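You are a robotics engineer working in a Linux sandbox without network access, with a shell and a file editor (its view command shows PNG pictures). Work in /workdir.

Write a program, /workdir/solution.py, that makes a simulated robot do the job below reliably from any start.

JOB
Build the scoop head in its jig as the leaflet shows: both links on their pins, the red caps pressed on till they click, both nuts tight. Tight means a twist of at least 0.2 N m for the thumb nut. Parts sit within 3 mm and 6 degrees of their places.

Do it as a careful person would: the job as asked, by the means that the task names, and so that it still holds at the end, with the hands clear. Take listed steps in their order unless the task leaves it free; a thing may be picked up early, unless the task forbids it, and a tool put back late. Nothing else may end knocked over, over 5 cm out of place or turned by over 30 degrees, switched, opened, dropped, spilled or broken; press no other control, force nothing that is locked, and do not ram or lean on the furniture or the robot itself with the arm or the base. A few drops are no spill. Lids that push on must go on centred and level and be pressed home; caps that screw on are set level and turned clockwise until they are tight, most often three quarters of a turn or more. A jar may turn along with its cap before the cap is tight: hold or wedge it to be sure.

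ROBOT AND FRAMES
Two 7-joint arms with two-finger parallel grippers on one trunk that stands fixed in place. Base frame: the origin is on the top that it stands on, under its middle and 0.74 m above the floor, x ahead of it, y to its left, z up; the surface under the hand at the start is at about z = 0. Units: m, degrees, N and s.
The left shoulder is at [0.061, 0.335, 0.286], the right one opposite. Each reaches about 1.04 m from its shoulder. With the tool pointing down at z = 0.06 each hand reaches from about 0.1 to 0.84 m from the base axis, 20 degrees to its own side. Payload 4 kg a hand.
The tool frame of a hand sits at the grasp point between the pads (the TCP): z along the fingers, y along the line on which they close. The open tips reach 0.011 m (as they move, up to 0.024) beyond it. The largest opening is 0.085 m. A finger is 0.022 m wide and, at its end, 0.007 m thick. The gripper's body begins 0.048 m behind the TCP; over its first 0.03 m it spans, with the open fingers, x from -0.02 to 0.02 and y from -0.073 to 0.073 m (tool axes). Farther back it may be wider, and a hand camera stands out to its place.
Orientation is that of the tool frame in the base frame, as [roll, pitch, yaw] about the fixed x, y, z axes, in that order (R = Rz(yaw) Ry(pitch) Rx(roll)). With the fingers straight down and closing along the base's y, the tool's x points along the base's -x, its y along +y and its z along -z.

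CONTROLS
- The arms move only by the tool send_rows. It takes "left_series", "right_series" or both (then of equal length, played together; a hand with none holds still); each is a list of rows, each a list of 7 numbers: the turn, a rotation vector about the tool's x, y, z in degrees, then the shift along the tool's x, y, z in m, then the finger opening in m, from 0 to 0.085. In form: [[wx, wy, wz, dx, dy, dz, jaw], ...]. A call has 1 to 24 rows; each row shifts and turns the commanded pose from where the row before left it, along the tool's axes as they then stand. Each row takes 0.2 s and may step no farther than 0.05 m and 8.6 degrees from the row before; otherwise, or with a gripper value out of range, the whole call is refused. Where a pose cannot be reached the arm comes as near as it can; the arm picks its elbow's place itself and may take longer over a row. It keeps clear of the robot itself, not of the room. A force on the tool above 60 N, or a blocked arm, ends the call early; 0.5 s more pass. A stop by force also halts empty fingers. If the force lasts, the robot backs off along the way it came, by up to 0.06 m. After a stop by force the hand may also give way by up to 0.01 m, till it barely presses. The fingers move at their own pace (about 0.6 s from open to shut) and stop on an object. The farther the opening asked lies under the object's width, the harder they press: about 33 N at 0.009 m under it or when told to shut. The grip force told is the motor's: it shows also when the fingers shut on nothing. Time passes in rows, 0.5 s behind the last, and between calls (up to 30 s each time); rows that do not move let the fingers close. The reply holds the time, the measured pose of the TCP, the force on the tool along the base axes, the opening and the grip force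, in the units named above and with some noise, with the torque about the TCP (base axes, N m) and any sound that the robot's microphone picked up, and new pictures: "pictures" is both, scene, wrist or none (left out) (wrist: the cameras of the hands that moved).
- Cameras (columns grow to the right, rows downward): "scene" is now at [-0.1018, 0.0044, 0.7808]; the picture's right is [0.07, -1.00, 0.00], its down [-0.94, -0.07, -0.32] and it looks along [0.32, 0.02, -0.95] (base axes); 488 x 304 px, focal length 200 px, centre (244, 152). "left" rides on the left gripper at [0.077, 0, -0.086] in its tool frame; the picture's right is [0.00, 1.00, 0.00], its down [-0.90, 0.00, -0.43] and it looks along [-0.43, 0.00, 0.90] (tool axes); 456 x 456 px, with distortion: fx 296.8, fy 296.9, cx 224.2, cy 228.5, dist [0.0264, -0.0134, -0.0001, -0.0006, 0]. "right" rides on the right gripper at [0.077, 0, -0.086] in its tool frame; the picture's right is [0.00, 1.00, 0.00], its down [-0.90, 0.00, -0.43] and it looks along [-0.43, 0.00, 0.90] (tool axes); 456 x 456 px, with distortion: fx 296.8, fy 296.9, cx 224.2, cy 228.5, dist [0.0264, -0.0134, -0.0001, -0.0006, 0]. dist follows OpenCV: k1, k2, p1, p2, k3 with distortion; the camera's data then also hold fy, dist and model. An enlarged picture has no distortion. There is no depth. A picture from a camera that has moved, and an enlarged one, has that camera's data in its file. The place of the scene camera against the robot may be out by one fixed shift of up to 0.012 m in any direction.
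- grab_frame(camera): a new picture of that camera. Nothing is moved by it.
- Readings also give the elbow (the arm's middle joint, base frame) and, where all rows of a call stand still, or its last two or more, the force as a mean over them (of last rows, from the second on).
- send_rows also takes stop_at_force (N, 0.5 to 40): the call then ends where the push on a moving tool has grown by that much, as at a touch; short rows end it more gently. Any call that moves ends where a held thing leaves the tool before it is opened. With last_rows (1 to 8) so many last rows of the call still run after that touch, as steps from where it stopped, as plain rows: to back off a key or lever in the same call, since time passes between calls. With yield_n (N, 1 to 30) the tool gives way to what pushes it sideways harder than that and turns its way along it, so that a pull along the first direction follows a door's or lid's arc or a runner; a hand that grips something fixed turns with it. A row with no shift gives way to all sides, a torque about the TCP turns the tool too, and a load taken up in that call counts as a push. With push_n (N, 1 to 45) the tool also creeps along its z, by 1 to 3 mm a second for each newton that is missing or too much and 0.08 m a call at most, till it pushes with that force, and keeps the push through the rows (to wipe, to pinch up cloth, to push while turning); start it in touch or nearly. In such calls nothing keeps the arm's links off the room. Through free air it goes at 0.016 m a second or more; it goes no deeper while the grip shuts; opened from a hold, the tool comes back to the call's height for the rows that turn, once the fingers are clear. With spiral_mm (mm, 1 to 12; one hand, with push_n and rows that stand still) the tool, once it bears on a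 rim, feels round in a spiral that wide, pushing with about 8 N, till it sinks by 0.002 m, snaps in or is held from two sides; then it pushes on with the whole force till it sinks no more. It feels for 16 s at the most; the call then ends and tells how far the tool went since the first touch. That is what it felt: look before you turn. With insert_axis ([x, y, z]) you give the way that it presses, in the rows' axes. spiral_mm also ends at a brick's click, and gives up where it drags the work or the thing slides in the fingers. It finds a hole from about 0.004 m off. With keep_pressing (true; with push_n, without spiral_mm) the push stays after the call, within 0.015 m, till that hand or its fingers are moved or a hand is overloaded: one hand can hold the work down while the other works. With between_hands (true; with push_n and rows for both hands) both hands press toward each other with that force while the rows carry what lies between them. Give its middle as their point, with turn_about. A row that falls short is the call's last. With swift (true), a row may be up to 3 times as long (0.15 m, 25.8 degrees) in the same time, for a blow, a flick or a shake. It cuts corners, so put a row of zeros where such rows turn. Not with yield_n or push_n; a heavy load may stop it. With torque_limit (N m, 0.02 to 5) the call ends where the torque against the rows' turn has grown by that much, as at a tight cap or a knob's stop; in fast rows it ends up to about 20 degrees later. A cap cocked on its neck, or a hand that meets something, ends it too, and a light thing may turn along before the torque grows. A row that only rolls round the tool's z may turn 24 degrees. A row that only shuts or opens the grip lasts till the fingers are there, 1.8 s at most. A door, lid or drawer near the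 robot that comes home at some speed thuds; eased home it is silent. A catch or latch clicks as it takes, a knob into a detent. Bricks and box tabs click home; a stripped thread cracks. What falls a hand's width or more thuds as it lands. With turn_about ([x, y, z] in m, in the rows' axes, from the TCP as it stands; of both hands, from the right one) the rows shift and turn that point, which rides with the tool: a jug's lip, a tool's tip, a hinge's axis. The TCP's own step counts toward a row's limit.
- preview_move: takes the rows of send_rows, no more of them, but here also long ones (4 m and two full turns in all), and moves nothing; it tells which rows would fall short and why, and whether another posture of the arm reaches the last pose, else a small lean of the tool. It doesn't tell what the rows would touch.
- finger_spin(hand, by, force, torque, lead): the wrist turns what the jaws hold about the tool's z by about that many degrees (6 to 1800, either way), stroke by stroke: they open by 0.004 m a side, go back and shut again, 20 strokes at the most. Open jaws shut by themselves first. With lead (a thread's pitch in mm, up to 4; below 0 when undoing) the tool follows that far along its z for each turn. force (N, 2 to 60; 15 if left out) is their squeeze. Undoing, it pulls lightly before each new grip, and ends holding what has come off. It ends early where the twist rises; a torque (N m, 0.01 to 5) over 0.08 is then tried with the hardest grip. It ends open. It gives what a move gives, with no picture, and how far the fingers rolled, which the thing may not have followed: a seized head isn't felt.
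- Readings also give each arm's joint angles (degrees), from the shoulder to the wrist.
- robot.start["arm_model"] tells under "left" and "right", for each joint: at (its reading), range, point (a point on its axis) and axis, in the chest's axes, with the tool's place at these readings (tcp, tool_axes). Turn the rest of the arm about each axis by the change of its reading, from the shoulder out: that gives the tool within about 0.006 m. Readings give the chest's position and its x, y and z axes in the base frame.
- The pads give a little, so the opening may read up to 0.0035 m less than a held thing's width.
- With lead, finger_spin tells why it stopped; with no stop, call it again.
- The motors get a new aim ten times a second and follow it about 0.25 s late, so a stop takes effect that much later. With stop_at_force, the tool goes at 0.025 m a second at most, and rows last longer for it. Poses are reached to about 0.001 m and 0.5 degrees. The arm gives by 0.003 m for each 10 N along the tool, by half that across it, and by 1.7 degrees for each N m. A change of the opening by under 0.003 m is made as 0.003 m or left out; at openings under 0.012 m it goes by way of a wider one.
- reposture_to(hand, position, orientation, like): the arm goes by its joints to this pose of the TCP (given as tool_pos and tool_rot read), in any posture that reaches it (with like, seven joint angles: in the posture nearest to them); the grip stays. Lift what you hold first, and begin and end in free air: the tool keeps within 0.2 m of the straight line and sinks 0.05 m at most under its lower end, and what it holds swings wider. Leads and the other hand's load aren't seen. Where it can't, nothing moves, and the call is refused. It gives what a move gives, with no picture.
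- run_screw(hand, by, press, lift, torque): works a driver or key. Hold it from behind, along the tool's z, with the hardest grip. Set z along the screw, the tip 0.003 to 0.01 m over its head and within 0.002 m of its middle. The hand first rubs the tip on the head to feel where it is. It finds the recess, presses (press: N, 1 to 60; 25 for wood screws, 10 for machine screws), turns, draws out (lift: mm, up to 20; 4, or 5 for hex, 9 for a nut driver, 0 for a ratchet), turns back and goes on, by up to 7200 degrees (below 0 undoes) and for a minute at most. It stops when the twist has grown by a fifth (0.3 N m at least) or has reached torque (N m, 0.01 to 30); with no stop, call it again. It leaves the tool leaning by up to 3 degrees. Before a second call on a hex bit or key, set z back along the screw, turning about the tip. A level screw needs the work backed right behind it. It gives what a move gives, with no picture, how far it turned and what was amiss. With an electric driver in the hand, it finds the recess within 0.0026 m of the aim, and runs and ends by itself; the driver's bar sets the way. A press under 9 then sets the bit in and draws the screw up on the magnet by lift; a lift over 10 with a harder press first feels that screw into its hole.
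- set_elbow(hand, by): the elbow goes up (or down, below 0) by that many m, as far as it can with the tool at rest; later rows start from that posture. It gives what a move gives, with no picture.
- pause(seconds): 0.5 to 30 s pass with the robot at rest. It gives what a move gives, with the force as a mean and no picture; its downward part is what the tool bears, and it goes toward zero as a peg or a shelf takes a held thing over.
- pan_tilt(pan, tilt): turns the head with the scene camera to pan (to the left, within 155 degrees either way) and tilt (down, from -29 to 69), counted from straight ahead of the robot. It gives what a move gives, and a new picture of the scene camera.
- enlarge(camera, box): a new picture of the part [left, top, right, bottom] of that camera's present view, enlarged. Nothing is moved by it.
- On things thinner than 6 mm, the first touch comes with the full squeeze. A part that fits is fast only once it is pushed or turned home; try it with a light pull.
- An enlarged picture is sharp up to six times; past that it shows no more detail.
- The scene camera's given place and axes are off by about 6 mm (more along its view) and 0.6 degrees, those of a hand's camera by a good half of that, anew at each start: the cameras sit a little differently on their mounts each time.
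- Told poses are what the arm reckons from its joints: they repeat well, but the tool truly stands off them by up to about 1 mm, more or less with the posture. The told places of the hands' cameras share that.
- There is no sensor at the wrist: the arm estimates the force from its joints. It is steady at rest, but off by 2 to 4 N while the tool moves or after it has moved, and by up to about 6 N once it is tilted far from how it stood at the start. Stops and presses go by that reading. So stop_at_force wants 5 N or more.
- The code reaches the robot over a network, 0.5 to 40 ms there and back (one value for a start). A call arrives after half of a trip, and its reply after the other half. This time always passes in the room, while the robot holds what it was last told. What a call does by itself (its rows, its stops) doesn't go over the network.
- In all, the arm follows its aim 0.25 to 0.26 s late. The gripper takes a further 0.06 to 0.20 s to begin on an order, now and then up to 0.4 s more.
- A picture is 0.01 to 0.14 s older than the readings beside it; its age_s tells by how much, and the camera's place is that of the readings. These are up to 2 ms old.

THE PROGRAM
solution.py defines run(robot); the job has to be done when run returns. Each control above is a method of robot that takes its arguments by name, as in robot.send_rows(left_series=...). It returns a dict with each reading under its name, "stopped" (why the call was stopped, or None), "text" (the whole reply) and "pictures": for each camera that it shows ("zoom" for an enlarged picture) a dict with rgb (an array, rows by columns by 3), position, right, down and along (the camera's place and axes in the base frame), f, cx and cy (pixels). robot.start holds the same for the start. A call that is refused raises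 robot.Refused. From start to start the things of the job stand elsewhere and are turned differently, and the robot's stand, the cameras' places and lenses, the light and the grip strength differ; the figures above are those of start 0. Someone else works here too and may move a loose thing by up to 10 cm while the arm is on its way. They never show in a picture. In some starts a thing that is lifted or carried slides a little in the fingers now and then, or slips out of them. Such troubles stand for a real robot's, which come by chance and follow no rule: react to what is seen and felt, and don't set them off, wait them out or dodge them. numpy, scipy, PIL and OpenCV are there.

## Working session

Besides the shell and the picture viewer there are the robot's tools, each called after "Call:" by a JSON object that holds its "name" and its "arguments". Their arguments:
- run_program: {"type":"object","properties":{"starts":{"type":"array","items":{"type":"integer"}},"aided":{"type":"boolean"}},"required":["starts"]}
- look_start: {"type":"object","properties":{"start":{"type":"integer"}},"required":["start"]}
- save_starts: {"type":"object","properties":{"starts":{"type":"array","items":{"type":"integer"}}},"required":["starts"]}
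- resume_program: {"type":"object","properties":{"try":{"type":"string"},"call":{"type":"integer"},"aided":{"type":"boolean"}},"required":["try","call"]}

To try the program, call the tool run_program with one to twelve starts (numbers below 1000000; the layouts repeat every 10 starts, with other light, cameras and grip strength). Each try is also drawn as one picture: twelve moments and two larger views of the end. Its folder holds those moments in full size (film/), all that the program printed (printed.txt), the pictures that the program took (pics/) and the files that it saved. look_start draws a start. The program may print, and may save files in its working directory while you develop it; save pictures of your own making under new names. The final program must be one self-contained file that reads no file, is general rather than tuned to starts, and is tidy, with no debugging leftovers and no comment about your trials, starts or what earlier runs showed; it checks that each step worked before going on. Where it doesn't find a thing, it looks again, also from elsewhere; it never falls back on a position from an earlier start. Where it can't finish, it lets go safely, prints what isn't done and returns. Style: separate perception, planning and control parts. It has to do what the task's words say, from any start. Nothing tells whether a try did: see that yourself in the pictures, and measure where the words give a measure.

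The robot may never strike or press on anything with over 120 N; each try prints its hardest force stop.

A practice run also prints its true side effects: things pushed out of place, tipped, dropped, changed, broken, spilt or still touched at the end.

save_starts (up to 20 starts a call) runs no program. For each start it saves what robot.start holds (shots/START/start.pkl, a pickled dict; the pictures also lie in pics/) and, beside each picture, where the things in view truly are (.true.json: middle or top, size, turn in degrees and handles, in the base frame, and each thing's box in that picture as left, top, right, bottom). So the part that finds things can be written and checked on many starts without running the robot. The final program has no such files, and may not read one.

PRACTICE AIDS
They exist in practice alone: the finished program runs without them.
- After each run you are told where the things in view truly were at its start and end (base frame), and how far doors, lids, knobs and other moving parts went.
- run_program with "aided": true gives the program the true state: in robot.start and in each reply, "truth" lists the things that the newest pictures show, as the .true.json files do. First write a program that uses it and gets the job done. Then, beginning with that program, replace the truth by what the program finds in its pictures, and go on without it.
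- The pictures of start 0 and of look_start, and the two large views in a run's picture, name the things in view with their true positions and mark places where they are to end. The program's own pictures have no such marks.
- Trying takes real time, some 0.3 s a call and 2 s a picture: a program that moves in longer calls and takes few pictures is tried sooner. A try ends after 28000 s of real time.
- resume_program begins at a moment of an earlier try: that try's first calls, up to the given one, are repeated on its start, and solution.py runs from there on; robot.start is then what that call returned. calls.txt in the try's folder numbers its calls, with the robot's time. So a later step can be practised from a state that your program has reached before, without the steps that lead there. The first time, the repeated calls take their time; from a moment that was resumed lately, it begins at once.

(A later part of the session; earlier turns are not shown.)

View /workdir/pics/a.png

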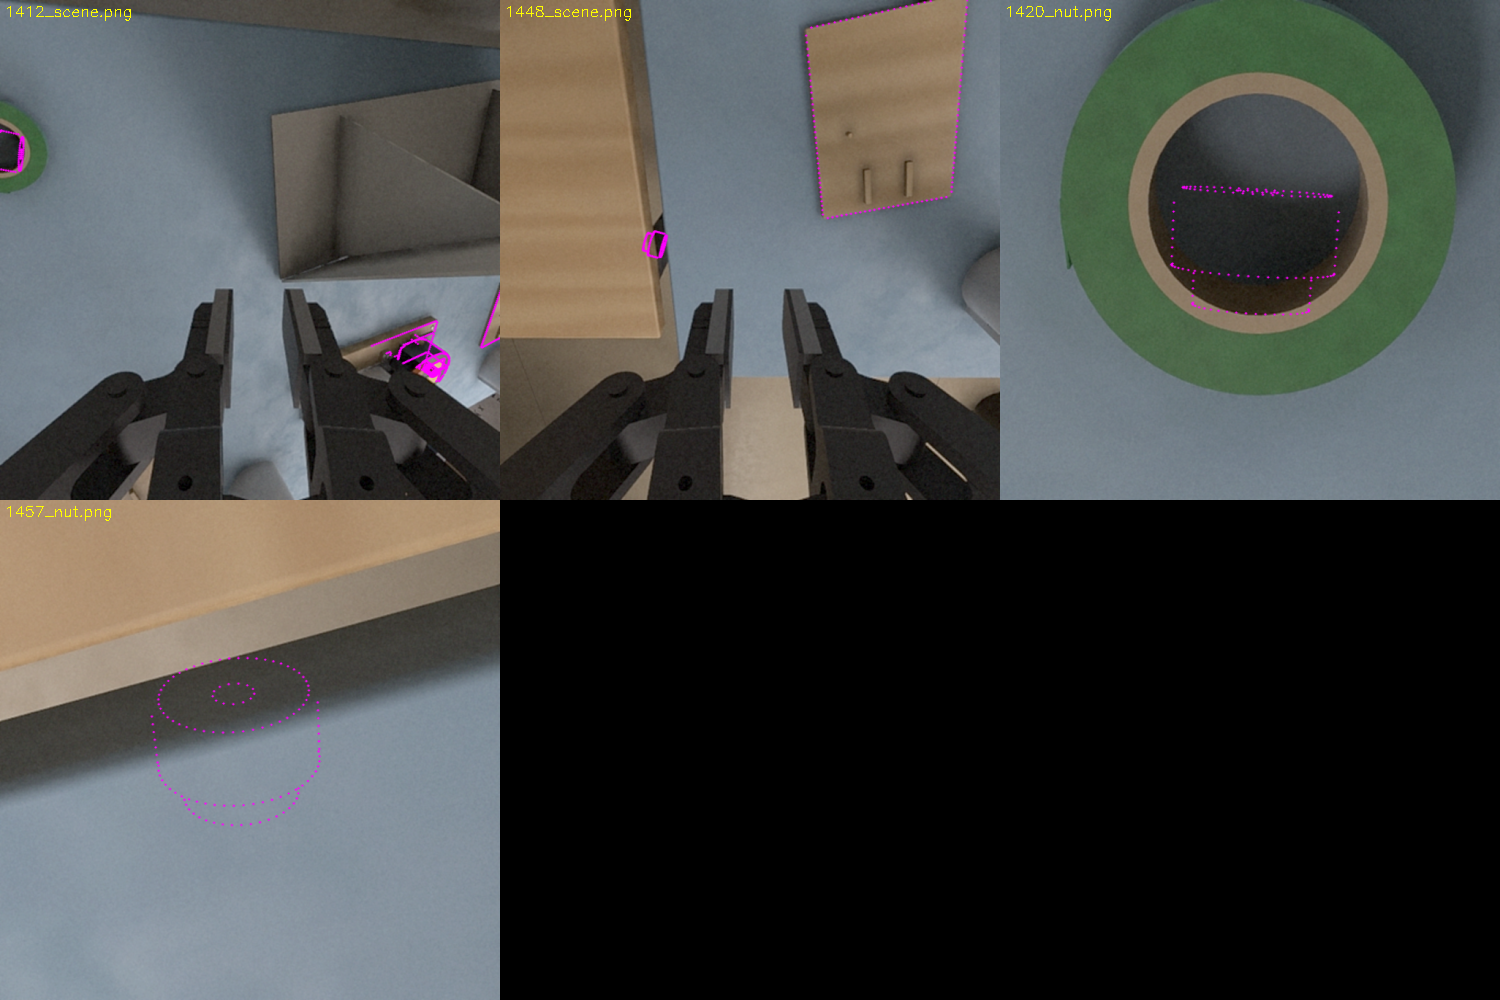

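```bash
cd /workdir; wc -l src/*.py; cat src/10_geometry.py src/20_models.py
```

```text
   194 src/10_geometry.py
   427 src/20_models.py
   774 src/30_perception.py
    85 src/40_kinematics.py
   528 src/50_planning.py
   261 src/60_control.py
   616 src/70_job.py
  2885 total
"""Builds the scoop head in its jig.

Lengths are in millimetres and angles in degrees; a pose is a 4 x 4 matrix.
The file has five parts: geometry, the models of things, perception, planning
and control. The job itself, in the leaflet's order, comes last.
"""
import copy
import itertools
import math
import re
from contextlib import suppress
from dataclasses import dataclass, replace
from functools import cached_property, lru_cache

import cv2
import numpy as np
from scipy.linalg import block_diag
from scipy.optimize import least_squares
from scipy.spatial import ConvexHull, cKDTree
from scipy.spatial.transform import Rotation


# =============================================================================
# Geometry
# =============================================================================

def shift(x=0.0, y=0.0, z=0.0):
    pose = np.eye(4)
    pose[:3, 3] = x, y, z
    return pose


def turn(axis, degrees):
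    """A turn about the x (0), y (1) or z (2) axis."""
    c, s = math.cos(math.radians(degrees)), math.sin(math.radians(degrees))
    i, j = (axis + 1) % 3, (axis + 2) % 3
    pose = np.eye(4)
    pose[i, i], pose[i, j], pose[j, i], pose[j, j] = c, -s, s, c
    return pose


def flat(x=0.0, y=0.0, z=0.0, yaw=0.0):
    return shift(x, y, z) @ turn(2, yaw)


def inv(pose):
    back = np.eye(4)
    back[:3, :3] = pose[:3, :3].T
    back[:3, 3] = -pose[:3, :3].T @ pose[:3, 3]
    return back


def carry(pose, points):
    return np.asarray(points, float) @ pose[:3, :3].T + pose[:3, 3]


def from_step(step):
    """The pose of a six-vector: a shift, then a rotation vector in degrees."""
    pose = shift(*step[:3])
    pose[:3, :3] = cv2.Rodrigues(np.radians(np.asarray(step[3:], float)))[0]
    return pose


def to_step(pose):
    return np.r_[pose[:3, 3], Rotation.from_matrix(pose[:3, :3]).as_rotvec(degrees=True)]


def yaw_of(pose):
    return math.degrees(math.atan2(pose[1, 0], pose[0, 0]))


def lean_of(pose):
    """How far the pose's z axis is from pointing up."""
    return math.degrees(math.acos(np.clip(pose[2, 2], -1, 1)))


def apart(a, b):
    """The level distance between two poses."""
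    return float(np.hypot(*(a[:2, 3] - b[:2, 3])))


def angle_between(a, b):
    return math.degrees(math.acos(np.clip(((a[:3, :3] * b[:3, :3]).sum() - 1) / 2, -1, 1)))


def much_alike(a, b):
    return math.dist(a[:3, 3], b[:3, 3]) < 9 and angle_between(a, b) < 12


def raised(pose, by):
    return shift(z=by) @ pose


def wrap(degrees):
    return (degrees + 180.0) % 360.0 - 180.0


def rectangle(x0, x1, y0, y1):
    return np.array([(x0, y0), (x1, y0), (x1, y1), (x0, y1)], float)


def circle(x, y, radius, count=16):
    angles = np.arange(count) * 2 * np.pi / count
    return np.c_[x + radius * np.cos(angles), y + radius * np.sin(angles)]


def at_height(outline, z):
    return np.c_[outline, np.full(len(outline), float(z))]


class Solids:
    """A union of prisms, each a list of planes with outward normals: its walls, then its two ends."""

    def __init__(self, pieces=()):
        self.pieces = list(pieces)

    @staticmethod
    def prism(outline, bottom, top):
        outline = np.asarray(outline, float)
        sides = np.roll(outline, -1, 0) - outline
        normals = np.c_[sides[:, 1], -sides[:, 0]] / np.hypot(*sides.T)[:, None]
        normals *= np.sign(normals[0] @ (outline[0] - outline.mean(0)))
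        walls = np.c_[at_height(normals, 0), -(normals * outline).sum(1)]
        return Solids([np.r_[walls, [(0, 0, 1, -top), (0, 0, -1, bottom)]]])

    def __add__(self, other):
        return Solids(self.pieces + other.pieces)

    def moved(self, pose):
        back = inv(pose)
        return Solids(piece @ back for piece in self.pieces)

    def grown(self, by):
        return Solids(piece - (0, 0, 0, by) for piece in self.pieces)

    @cached_property
    def _stack(self):
        starts = np.cumsum([0] + [len(piece) for piece in self.pieces[:-1]])
        return np.concatenate(self.pieces).astype(np.float32), starts

    def _heights(self, points):
        planes = self._stack[0]
        return planes[:, :3] @ np.asarray(points, np.float32).T + planes[:, 3:]

    def gaps(self, points):
        """About the distance from each piece (rows) to each point; below 0 inside."""
        starts = self._stack[1]
        ends = starts + [len(piece) - 2 for piece in self.pieces]
        both = np.maximum.reduceat(self._heights(points), np.c_[starts, ends].ravel())
        walls, lids = both[::2], both[1::2]
        return np.where((walls > 0) & (lids > 0), np.hypot(walls, lids), np.maximum(walls, lids))

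    def distance(self, points):
        return self.gaps(points).min(0) if self.pieces else np.full(len(points), np.inf)

    def hide(self, eye, points):
        """Which points a piece hides from the eye."""
        if not self.pieces or not len(points):
            return np.zeros(len(points), bool)
        start = self._heights(points)
        slope = self._heights([eye]) - start
        cross = -start / np.where(slope == 0, 1e-9, slope)
        enter = np.maximum.reduceat(np.where(slope < 0, cross, 0), self._stack[1])
        leave = np.minimum.reduceat(np.where(slope >= 0, cross, 1), self._stack[1])
        return (np.maximum(enter, 0) < np.minimum(leave, 1)).any(0)


def beads(start, end, radius, count=None):
    """Balls (x, y, z, radius) strung along a line."""
    count = count or int(math.dist(start, end) / radius) + 2
    return np.c_[np.linspace(start, end, count), np.full(count, float(radius))]


def carry_balls(pose, balls):
    return np.c_[carry(pose, balls[:, :3]), balls[:, 3]]


def ball_gap(these, those):
    """The least distance between two sets of balls."""
    a, b = these[:, :3], those[:, :3]
    squares = (a * a).sum(1)[:, None] + (b * b).sum(1) - 2 * a @ b.T
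    return float((np.sqrt(np.maximum(squares, 0)) - these[:, 3:] - those[:, 3]).min())


def balls_hide(balls, eye, points):
    """Which points a ball hides from the eye."""
    if not len(balls) or not len(points):
        return np.zeros(len(points), bool)
    rays, centres = points - eye, balls[:, :3] - eye
    lengths = np.linalg.norm(rays, axis=1)[:, None]
    along = rays @ centres.T / lengths
    nearest = np.clip(along, 0, lengths)
    squares = (centres ** 2).sum(1) - 2 * along * nearest + nearest ** 2
    return (squares < balls[:, 3] ** 2).any(1)
# =============================================================================
# Models of the things and of the robot
# =============================================================================

(BLUE, WOOD, NEUTRAL, PALE, WHITE, DARK, RED, ORANGE, YELLOW, GREEN, NOT_BLUE,
 BLOCKED) = (1 << bit for bit in range(12))


ACROSS, ALL_ROUND = (0, 180), tuple(range(0, 360, 30))


@dataclass(frozen=True)
class Grip:
    """Where a part can be held."""
    spots: list             # x and y on the part, the best first
    top: float              # height of the part there
    depth: float            # how far the fingertips reach down from that
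    width: float
    yaws: tuple = ACROSS    # at 0 the fingers close along the part's y axis


class Shape:
    """A rigid thing: its solid pieces, the edges it shows and its colours.

    Its frame lies on its underside with z up. `symmetry` is the least turn
    about z that leaves it the same, or 0 for a round thing. It is put into
    the jig by `grip`; the spare grips only serve to move it on the table.
    """

    def __init__(self, name, paint, grain, anchor, symmetry=360, grip=None, spare_grips=()):
        self.name, self.paint, self.grain, self.roughness = name, paint, grain, 0.12
        self.anchor, self.symmetry = np.array(anchor, float), symmetry
        self.grip, self.grips = grip, [grip, *spare_grips]
        self.reversible = False     # whether either face may be up
        self.even = False           # whether all edges count alike
        self.patch_paints = [paint]     # the colours that it shows however it lies, by a strict and a wide measure
        self.solids = Solids()
        self.corners, self.painted_corners, self.marks = np.empty((3, 0, 3))
        self.mark_paints = np.empty(0, int)
        self.edges = np.empty((0, 7))    # point, direction, weight
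        self.walls, self.domes = [], []

    def block(self, outline, bottom, top, painted=True):
        corners = np.r_[at_height(outline, bottom), at_height(outline, top)]
        self.solids += Solids.prism(outline, bottom, top)
        self.corners = np.r_[self.corners, corners]
        if painted:
            self.painted_corners = np.r_[self.painted_corners, corners]

    def mark(self, points, paint=None):
        """Points at which a picture should show a colour."""
        self.marks = np.r_[self.marks, points]
        self.mark_paints = np.r_[self.mark_paints, np.full(len(points), paint or self.paint)]

    def patch(self, x0, x1, y0, y1, z, columns, rows, paint=None):
        grid = itertools.product(np.linspace(x0, x1, columns), np.linspace(y0, y1, rows), [z])
        self.mark(np.array(list(grid)), paint)

    def line(self, start, end, weight=1.0):
        self.edges = np.r_[self.edges, edge_samples(start, end, self.grain / 2, weight)]

    def rim(self, outline, z, weight=1.0, closed=True):
        points = at_height(outline, z)
        for start, end in list(zip(points, np.roll(points, -1, 0)))[:None if closed else -1]:
            self.line(start, end, weight)

    def arc(self, x, y, radius, z, weight=1.0, first=0, last=360):
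        count = max(10, int(radius * math.radians(last - first) / self.grain * 2))
        angles = np.radians(first + (np.arange(count) + 0.5) / count * (last - first))
        c, s, one = np.cos(angles), np.sin(angles), np.ones(count)
        samples = np.c_[x + radius * c, y + radius * s, z * one, -s, c, 0 * one, weight * one]
        self.edges = np.r_[self.edges, samples]

    def wall(self, outline, bottom, top, weight=1.0):
        """An upright wall round a convex outline; where it turns away from the eye, it shows an edge."""
        self.walls.append((outline, Solids.prism(outline, bottom, top).pieces[0][:-2], bottom, top, weight))

    def rod(self, x, y, radius, bottom, top, weight=1.0, bevel=0.0):
        self.block(circle(x, y, radius), bottom, top, painted=not bevel)
        self.wall(circle(x, y, radius, 64), bottom, top - bevel, weight)

    def pin(self, x, y, bottom, top):
        self.rod(x, y, 2.97, bottom, top, 0.7, bevel=2)
        self.arc(x, y, 2, top)

    def dome(self, radius, bottom, top, weight=1.0):
        """The top slice of a ball about the z axis, whose outline depends on the eye."""
        ball = (radius ** 2 + (top - bottom) ** 2) / (2 * (top - bottom))
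        self.block(circle(0, 0, 0.62 * radius), bottom, (bottom + top) / 2)
        self.block(circle(0, 0, 0.5, 3), bottom, top)
        self.domes.append((np.array([0, 0, top - ball]), ball, bottom, weight))

    def edges_from(self, eye):
        found = [self.edges]
        for middle, radius, bottom, weight in self.domes:
            across, ring = np.linalg.svd((eye - middle)[None])[2][1:], circle(0, 0, 1, 60)
            points = middle + radius * ring @ across
            samples = np.c_[points, ring[:, ::-1] * (-1, 1) @ across, np.full(len(ring), weight)]
            found.append(samples[points[:, 2] > bottom + 0.3])
        for outline, planes, bottom, top, weight in self.walls:
            facing = planes @ (*eye, 1) > 0
            found += [edge_samples((*foot, bottom), (*foot, top), self.grain / 2, weight)
                      for foot in outline[facing != np.roll(facing, 1)]]
        edges = np.concatenate(found)
        edges[:, 6] = np.where(self.even, 1.0, edges[:, 6])
        return edges[edges[:, 6] > 0]

    @cached_property
    def fallen(self):
        """The shape as it is sought when any side may be up: all edges count alike and may be a little off."""
        shape = copy.copy(self)
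        shape.even, shape.roughness = True, 0.3
        return shape

    @cached_property
    def rests(self):
        """The rotations in which it lies still on a table."""
        faces, downs = ConvexHull(self.corners).equations, []
        for face in faces[np.argsort(-faces @ (*self.centre, 1))]:
            foot = self.centre - face[:3] * (face @ (*self.centre, 1))
            down = face[:3] if self.symmetry else np.array([math.hypot(*face[:2]), 0, face[2]])
            if (faces @ (*foot, 1)).max() < 1 and all(down @ other < 0.99 for other in downs):
                downs.append(down)
        return [(turn(1, 180 - math.degrees(math.acos(np.clip(z, -1, 1))))
                 @ turn(2, -math.degrees(math.atan2(y, x))))[:3, :3] for x, y, z in downs]

    @cached_property
    def half_turns(self):
        """Half turns about its middle, round its x, y and z axis; its outline hardly tells them apart."""
        middle = (self.painted_corners.min(0) + self.painted_corners.max(0)) / 2
        return [shift(*middle) @ turn(axis, 180) @ shift(*-middle) for axis in range(3)]

    @cached_property
    def centre(self):
        return (self.corners.min(0) + self.corners.max(0)) / 2

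    @cached_property
    def radius(self):
        return float(np.linalg.norm(self.corners - self.centre, axis=1).max())

    @cached_property
    def sizes(self):
        """Its thickness, width and length."""
        return np.sort(np.ptp(self.painted_corners, axis=0))

    @cached_property
    def height(self):
        return float(self.corners[:, 2].max())

    @cached_property
    def balls(self):
        """Small balls that stand in for the thing while it is carried."""
        points = np.r_[self.marks, self.corners[::2]]
        return np.c_[points, np.zeros(len(points))]


def edge_samples(start, end, spacing, weight):
    start, end = np.asarray(start, float), np.asarray(end, float)
    length = np.linalg.norm(end - start)
    count = max(2, round(length / spacing))
    points = start + np.outer((np.arange(count) + 1) / (count + 1), end - start)
    return np.c_[points, np.tile(np.r_[(end - start) / length, weight], (count, 1))]


PIVOT_Y, PIVOT_TOP = 14.0, 78.0
STUD_XS, STUD_TOP = (-75.0, -125.0), 97.0
PLATE_TOP, BLOCK_TOP, LINK_LEVEL, CAP_LEVEL, COVER_LEVEL, NUT_LEVEL = 21.3, 52.0, 61.0, 69.0, 71.0, 79.0
JAW_PIN, JAW_PIN_TOP = (21.0, 22.0), 57.5
SLIDER_PIN_Y, SLIDER_PIN_TOP, SLIDER_X = 12.0, 17.6, -45.0
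LINK_SPAN, NUT_PITCH = 70.25, 1.0


def make_jig():
    """The origin lies between the pivots; x runs from the studs to the pad."""
    shape = Shape("jig", WOOD, 10, (-30, 0, 15.6))
    board = rectangle(-164.5, 104.4, -65.6, 65.6)
    shape.block(board, 0, 15.6)
    shape.rim(board, 15.6, 0.7)
    shape.rim(rectangle(-125.3, -45, -58.3, -42), 15.7, 3)
    boxes = [(13.8, 95, -45.9, 45.9, 15.6, PLATE_TOP), (-152, 12.9, -26, 26, 15.6, PLATE_TOP),
             (-143.5, -32.6, -19.9, 19.9, PLATE_TOP, BLOCK_TOP),
             (-31, -13.3, 26, 46, 15.6, 24), (-31, -13.3, -46, -26, 15.6, 24)]
    for *sides, bottom, top in boxes:
        shape.block(rectangle(*sides), bottom, top)
        shape.rim(rectangle(*sides), top)
    for side in (1, -1):
        shape.pin(0, side * PIVOT_Y, PLATE_TOP, PIVOT_TOP)
        shape.rod(42, side * 52.5, 5, 15.6, 37.8, 0.5, bevel=2)
        shape.patch(-145, 85, side * 62, side * 62, 15.6, 12, 1)
    for x in STUD_XS:
        shape.pin(x, 0, BLOCK_TOP, STUD_TOP)
    shape.patch(-160, 101, -45, 45, 15.6, 2, 6)
    shape.patch(22, 88, -38, 38, PLATE_TOP, 5, 5, NEUTRAL)
    shape.patch(-135, 0, -12, 12, BLOCK_TOP, 6, 2, NEUTRAL)
    return shape


def make_jaw(side):
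    """The jaw for the pivot on that side; the origin is the middle of its hub."""
    top, pin = 39.6, (JAW_PIN[0], side * JAW_PIN[1])
    shape = Shape("left jaw" if side > 0 else "right jaw", DARK | NEUTRAL, 6, (57.2, side * 1.4, top),
                  grip=Grip([(-3, 0), (-5, 0)], top, 11.0, 18.0),
                  spare_grips=[Grip([pin], JAW_PIN_TOP, 15.5, 6.0, ALL_ROUND),
                               Grip([(44, side * 9.1)], top, 11.0, 45.0)])
    shape.patch_paints = [DARK, DARK | NEUTRAL | YELLOW]
    mirror = np.array([1, side])
    body = mirror * np.array([(91.5, -13.4), (88.7, 3.7), (78.8, 18.6), (62, 28.6), (42.2, 31.6),
                              (24.1, 30.6), (12, 25.5), (12, -13.4)])
    shape.block(body, 0, top)
    shape.rim(body, top)
    shape.rim(body, 0, 0.3)
    shape.wall(body, 0, top, 0.7)
    shape.rim(mirror * rectangle(39.9, 74.5, -9.37, 12.15), top + 0.05, 3)
    shape.block(rectangle(6, 12, -6, 6), 0, top)
    shape.rod(0, 0, 9, 0, top)
    for z, weight in ((top, 1), (0, 0)):
        shape.arc(0, 0, 9, z, 1.5 * weight, 50, 310)
        shape.arc(0, 0, 3.2, z, 0.7 * weight)
    shape.pin(*pin, top, JAW_PIN_TOP)
    shape.patch(42.5, 72, side * -7, side * 9.5, top, 6, 4, YELLOW)
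    inside = body * 0.9 + 0.1 * body.mean(0)
    inside = np.r_[inside, (inside + np.roll(inside, 1, 0)) / 2, circle(0, 0, 6.5, 8)]
    shape.mark(at_height(inside, top))
    shape.mark(at_height(inside[::2], 4), shape.paint | YELLOW)
    return shape


def make_bush():
    shape = Shape("bush", YELLOW, 2, (0, 0, 11), 0, Grip([(0, 0)], 19.0, 14.0, 12.0))
    shape.reversible = True
    shape.rod(0, 0, 6, 0, 19)
    shape.arc(0, 0, 6, 19)
    shape.arc(0, 0, 3.2, 19)
    shape.arc(0, 0, 3.2, 0)
    shape.arc(0, 0, 6, 0, 0.3)
    shape.mark(at_height(circle(0, 0, 4.7, 12), 19))
    for z in (3, 10):
        shape.mark(at_height(circle(0, 0, 4.5, 8), z), YELLOW | DARK)
    return shape


def make_slider():
    """The origin lies between the two pins."""
    top = 9.0
    shape = Shape("slider", PALE, 4, (-48, 0, top), grip=Grip([(-50, 0), (-35, 0), (-70, 0)], top, 7.0, 26.2),
                  spare_grips=[Grip([(-98, 0)], top, 7.0, 26.2), Grip([(0, 0)], top, 7.0, 38.2),
                               Grip([(0, SLIDER_PIN_Y), (0, -SLIDER_PIN_Y)], SLIDER_PIN_TOP, 7.5, 6.0, ALL_ROUND)])
    shape.patch_paints = [WHITE, PALE, NEUTRAL]
    outline = [(9, -19.1), (9, 19.1), (-9, 19.1), (-9, 13.1), (-111, 13.1), (-111, -13.1),
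               (-9, -13.1), (-9, -19.1)]
    shape.rim(outline, top)
    shape.rim(outline, 0, 0.3)
    shape.block(rectangle(-9, 9, -19.1, 19.1), 0, top)
    shape.wall(rectangle(-9, 9, -19.1, 19.1), 0, top, 0.5)
    shape.wall(rectangle(-111, 0, -13.1, 13.1), 0, top, 0.5)
    for x0, x1 in ((-12.75, -9), (-62.8, -36.8), (-111, -86.9)):
        shape.block(rectangle(x0, x1, -6.3, 6.3), 0, top)
    for x0, x1 in ((-36.8, -12.75), (-86.9, -62.8)):
        shape.rim(rectangle(x0, x1, -6.3, 6.3), top)
        shape.rim(rectangle(x0, x1, -6.3, 6.3), 0, 0)
        shape.patch(x0 + 7, x1 - 7, 0, 0, top / 2, 3, 1, BLUE | DARK | WOOD | GREEN)
    for side in (1, -1):
        shape.block(rectangle(-111, -9, side * 6.3, side * 13.1), 0, top)
        shape.pin(0, side * SLIDER_PIN_Y, top, SLIDER_PIN_TOP)
    shape.patch(-108, -12, -10, 10, top, 12, 2)
    shape.patch(-6, 6, -17, 17, top, 3, 2)
    shape.patch(-6, 6, -16, 16, top, 2, 2)
    shape.patch(-105, 5, 0, 0, top, 3, 1)
    return shape


def make_link():
    top, half = 8.0, LINK_SPAN / 2
    shape = Shape("link", ORANGE, 3, (0, 0, top), 180, Grip([(-11, 0)], top, 6.4, 11.4),
                  [Grip([(half, 0)], top, 6.4, 13.6, ALL_ROUND), Grip([(half, 0), (-half, 0)], top, 6.4, 13.6)])
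    shape.reversible = True
    shape.block(rectangle(4 - half, half - 4, -5.7, 5.7), 0, top)
    for side in (1, -1):
        shape.line((5 - half, side * 5.7, top), (half - 5, side * 5.7, top))
        shape.line((5 - half, side * 5.7, 0), (half - 5, side * 5.7, 0), 0.3)
        shape.rod(side * half, 0, 6.8, 0, top)
        shape.arc(side * half, 0, 6.8, top, 1.5, -20 - 90 * side, 200 - 90 * side)
        shape.arc(side * half, 0, 6.8, 0, 0.3, -20 - 90 * side, 200 - 90 * side)
        shape.arc(side * half, 0, 3.3, top, 1.5)
        shape.mark(at_height(circle(side * half, 0, 5, 6), top))
    shape.patch(7 - half, half - 7, -3.8, 3.8, top, 10, 2)
    return shape


def make_cap():
    shape = Shape("cap", RED, 2, (0, 0, 8), 0, Grip([(0, 0)], 14.5, 11.5, 14.0))
    shape.rod(0, 0, 7, 0, 12)
    shape.dome(7, 12, 15.2, 2)
    shape.arc(0, 0, 7, 12)
    shape.arc(0, 0, 7, 0, 0.5)
    shape.arc(0, 0, 3.1, 0, 1.5)
    for z in (2, 7, 12):
        shape.mark(at_height(circle(0, 0, 5, 8), z))
    return shape


def make_cover():
    """The origin lies between the two holes for the pivots."""
    top = 8.0
    shape = Shape("cover", GREEN, 6, (-66, 0, top), grip=Grip([(-66, 0), (-85, 0), (-100, 0)], top, 6.4, 45.8),
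                  spare_grips=[Grip([(-40, 0), (-120, 0), (-12, 0)], top, 6.4, 45.8)])
    shape.reversible = True
    outline = rectangle(-140, 7.9, -22.9, 22.9)
    shape.block(outline, 0, top)
    shape.rim(outline, top)
    shape.rim(outline, 0, 0.3)
    shape.wall(outline, 0, top)
    for x, y in [(0, PIVOT_Y), (0, -PIVOT_Y)] + [(x, 0) for x in STUD_XS]:
        shape.arc(x, y, 3.6, top, 2)
    shape.patch(-137, 5, -20, 20, top, 12, 2)
    shape.patch(-137, 5, -7, 7, top, 5, 2)
    return shape


def make_nut():
    shape = Shape("nut", DARK, 3, (0, 0, 13), 0, Grip([(0, 0)], 18.0, 12.0, 26.5))
    shape.roughness, shape.patch_paints = 0.25, [DARK, DARK | NEUTRAL]
    shape.rod(0, 0, 9.4, 0, 6, 0.5)
    shape.rod(0, 0, 13, 6, 17, 0.7)
    shape.block(circle(0, 0, 11.7), 17, 18)
    for radius, z, weight in ((11.7, 18, 1), (3.25, 18, 2), (12.8, 17, 0), (13, 6, 0.7), (9.4, 0, 0.3), (3.25, 0, 2)):
        shape.arc(0, 0, radius, z, weight)
    shape.mark(at_height(circle(0, 0, 7, 8), 17))
    for z in (9, 17):
        shape.mark(at_height(circle(0, 0, 11, 12), z))
    return shape


def make_board():
    """The small wooden board that a link lies on."""
    shape = Shape("board", WOOD, 10, (0, 0, 8), 180)
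    outline = rectangle(-65, 65, -85, 85)
    shape.block(outline, 0, 8)
    shape.rim(outline, 8)
    shape.patch(-60, 60, -80, 80, 8, 7, 9, WOOD | ORANGE)
    return shape


def make_leaflet():
    """A sheet that leans back along its y axis, with its stand under it."""
    shape = Shape("leaflet", NOT_BLUE, 20, (0, 0, 132))
    profile = [(-96.5, 0), (100, 0), (58, 267), (48, 267)]
    shape.solids = Solids.prism(profile, -210, 210).moved(turn(2, 90) @ turn(0, 90))
    shape.corners = np.array([(x, y, z) for x in (-210, 210) for y, z in profile], float)
    sheet = np.array([(-210, -96.5, 2), (210, -96.5, 2), (210, 48, 265), (-210, 48, 265)])
    for start, end in zip(sheet, np.roll(sheet, -1, 0)):
        shape.line(start, end)
    for up in (0.03, 0.12, 0.25, 0.4, 0.6):
        y, z = 144.5 * up - 96.5, 265 * up
        shape.patch(-200, 200, y, y, z, 9, 1)
        shape.patch(-222, 222, y, y, z, 2, 1, BLUE)
    shape.patch(-200, 200, -108, -108, 0, 12, 1, BLUE)
    return shape


JIG, BOARD, LEAFLET = make_jig(), make_board(), make_leaflet()
JAWS = {1: make_jaw(1), -1: make_jaw(-1)}
BUSH, SLIDER, LINK, CAP, COVER, NUT = make_bush(), make_slider(), make_link(), make_cap(), make_cover(), make_nut()
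PARTS_LIST = {JAWS[1]: 1, JAWS[-1]: 1, BUSH: 2, SLIDER: 1, LINK: 2, CAP: 2, COVER: 1, NUT: 2}


@dataclass(eq=False)
class Thing:
    shape: Shape
    pose: np.ndarray
    sure: bool = False      # whether it is known which way up it lies

    @property
    def solids(self):
        return self.shape.solids.moved(self.pose)

    @property
    def centre(self):
        return carry(self.pose, self.shape.centre)

    @property
    def toppled(self):
        return lean_of(self.pose) > 8


def tipped(shape, rotation):
    """The pose of a part that lies on the table, turned like that."""
    return raised(rotation, -carry(rotation, shape.corners)[:, 2].min())


def solids_of(things):
    return sum((thing.solids for thing in things), Solids())


# The camera mast and its foot, in the base frame.
MAST = np.r_[beads((-5, 0, 106), (-165, 0, 740), 21), beads((0, 0, 10), (0, 0, 60), 49),
             beads((-90, 14, 106), (57, 14, 106), 18), beads((-90, -14, 106), (57, -14, 106), 18),
             [(-79, 0, 104, 38)]]
HEAD = np.array([(-140.0, 0, 780, 80)])

UPPER_ARM, FOREARM, WRIST_TO_TCP = 420.8, 314.3, 309.4
PAD_HALF_WIDTH, WIDEST_OPENING = 11.0, 85.0


def tip_reach(opening):
    """How far the fingertips stand beyond the TCP; they swing on short links."""
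    return math.sqrt(57.5 ** 2 - (opening / 2 - 5.5) ** 2) - 33.1


@lru_cache
def finger_balls(opening):
    half, tip = opening / 2, tip_reach(opening)
    pad = [(x, half + 3.6, tip - z, 3.6) for x in (-7.4, -2.5, 2.5, 7.4) for z in (3.6, 8.5, 13.5)]
    pad += [(x, half + 10, tip - z, 3.6) for x in (-4, 0, 4) for z in (8, 13.5)]
    pad += [(x, half + 6.8, tip - z, 6.8) for x in (-4.5, 4.5) for z in (19, 25, 31)]
    pad += [(x, half + y, tip, 0) for x in (-PAD_HALF_WIDTH, 0, PAD_HALF_WIDTH) for y in (0, 7)]
    knuckle = 55 + opening / 12, -63 - opening / 3.5
    links = [beads((x, *a), (x, *b), 9) for x in (-7, 7) for a, b in
             (((half + 9, tip - 38), (half + 24, tip - 51)), ((half + 24, tip - 51), knuckle))]
    links += [beads((x, half + 7, tip - 45), (x, 13, -77), 9) for x in (-11, 11)]
    finger = np.concatenate([pad] + links)
    return np.r_[finger, finger * (1, -1, 1, 1)]


# The palm, the camera with its bracket and the wrist, in the tool frame.
PALM = np.r_[beads((0, -22, -70), (0, 22, -70), 22), beads((0, 0, -100), (0, 0, -WRIST_TO_TCP), 45),
             beads((50, 0, -135), (85, 0, -108), 26)]
```

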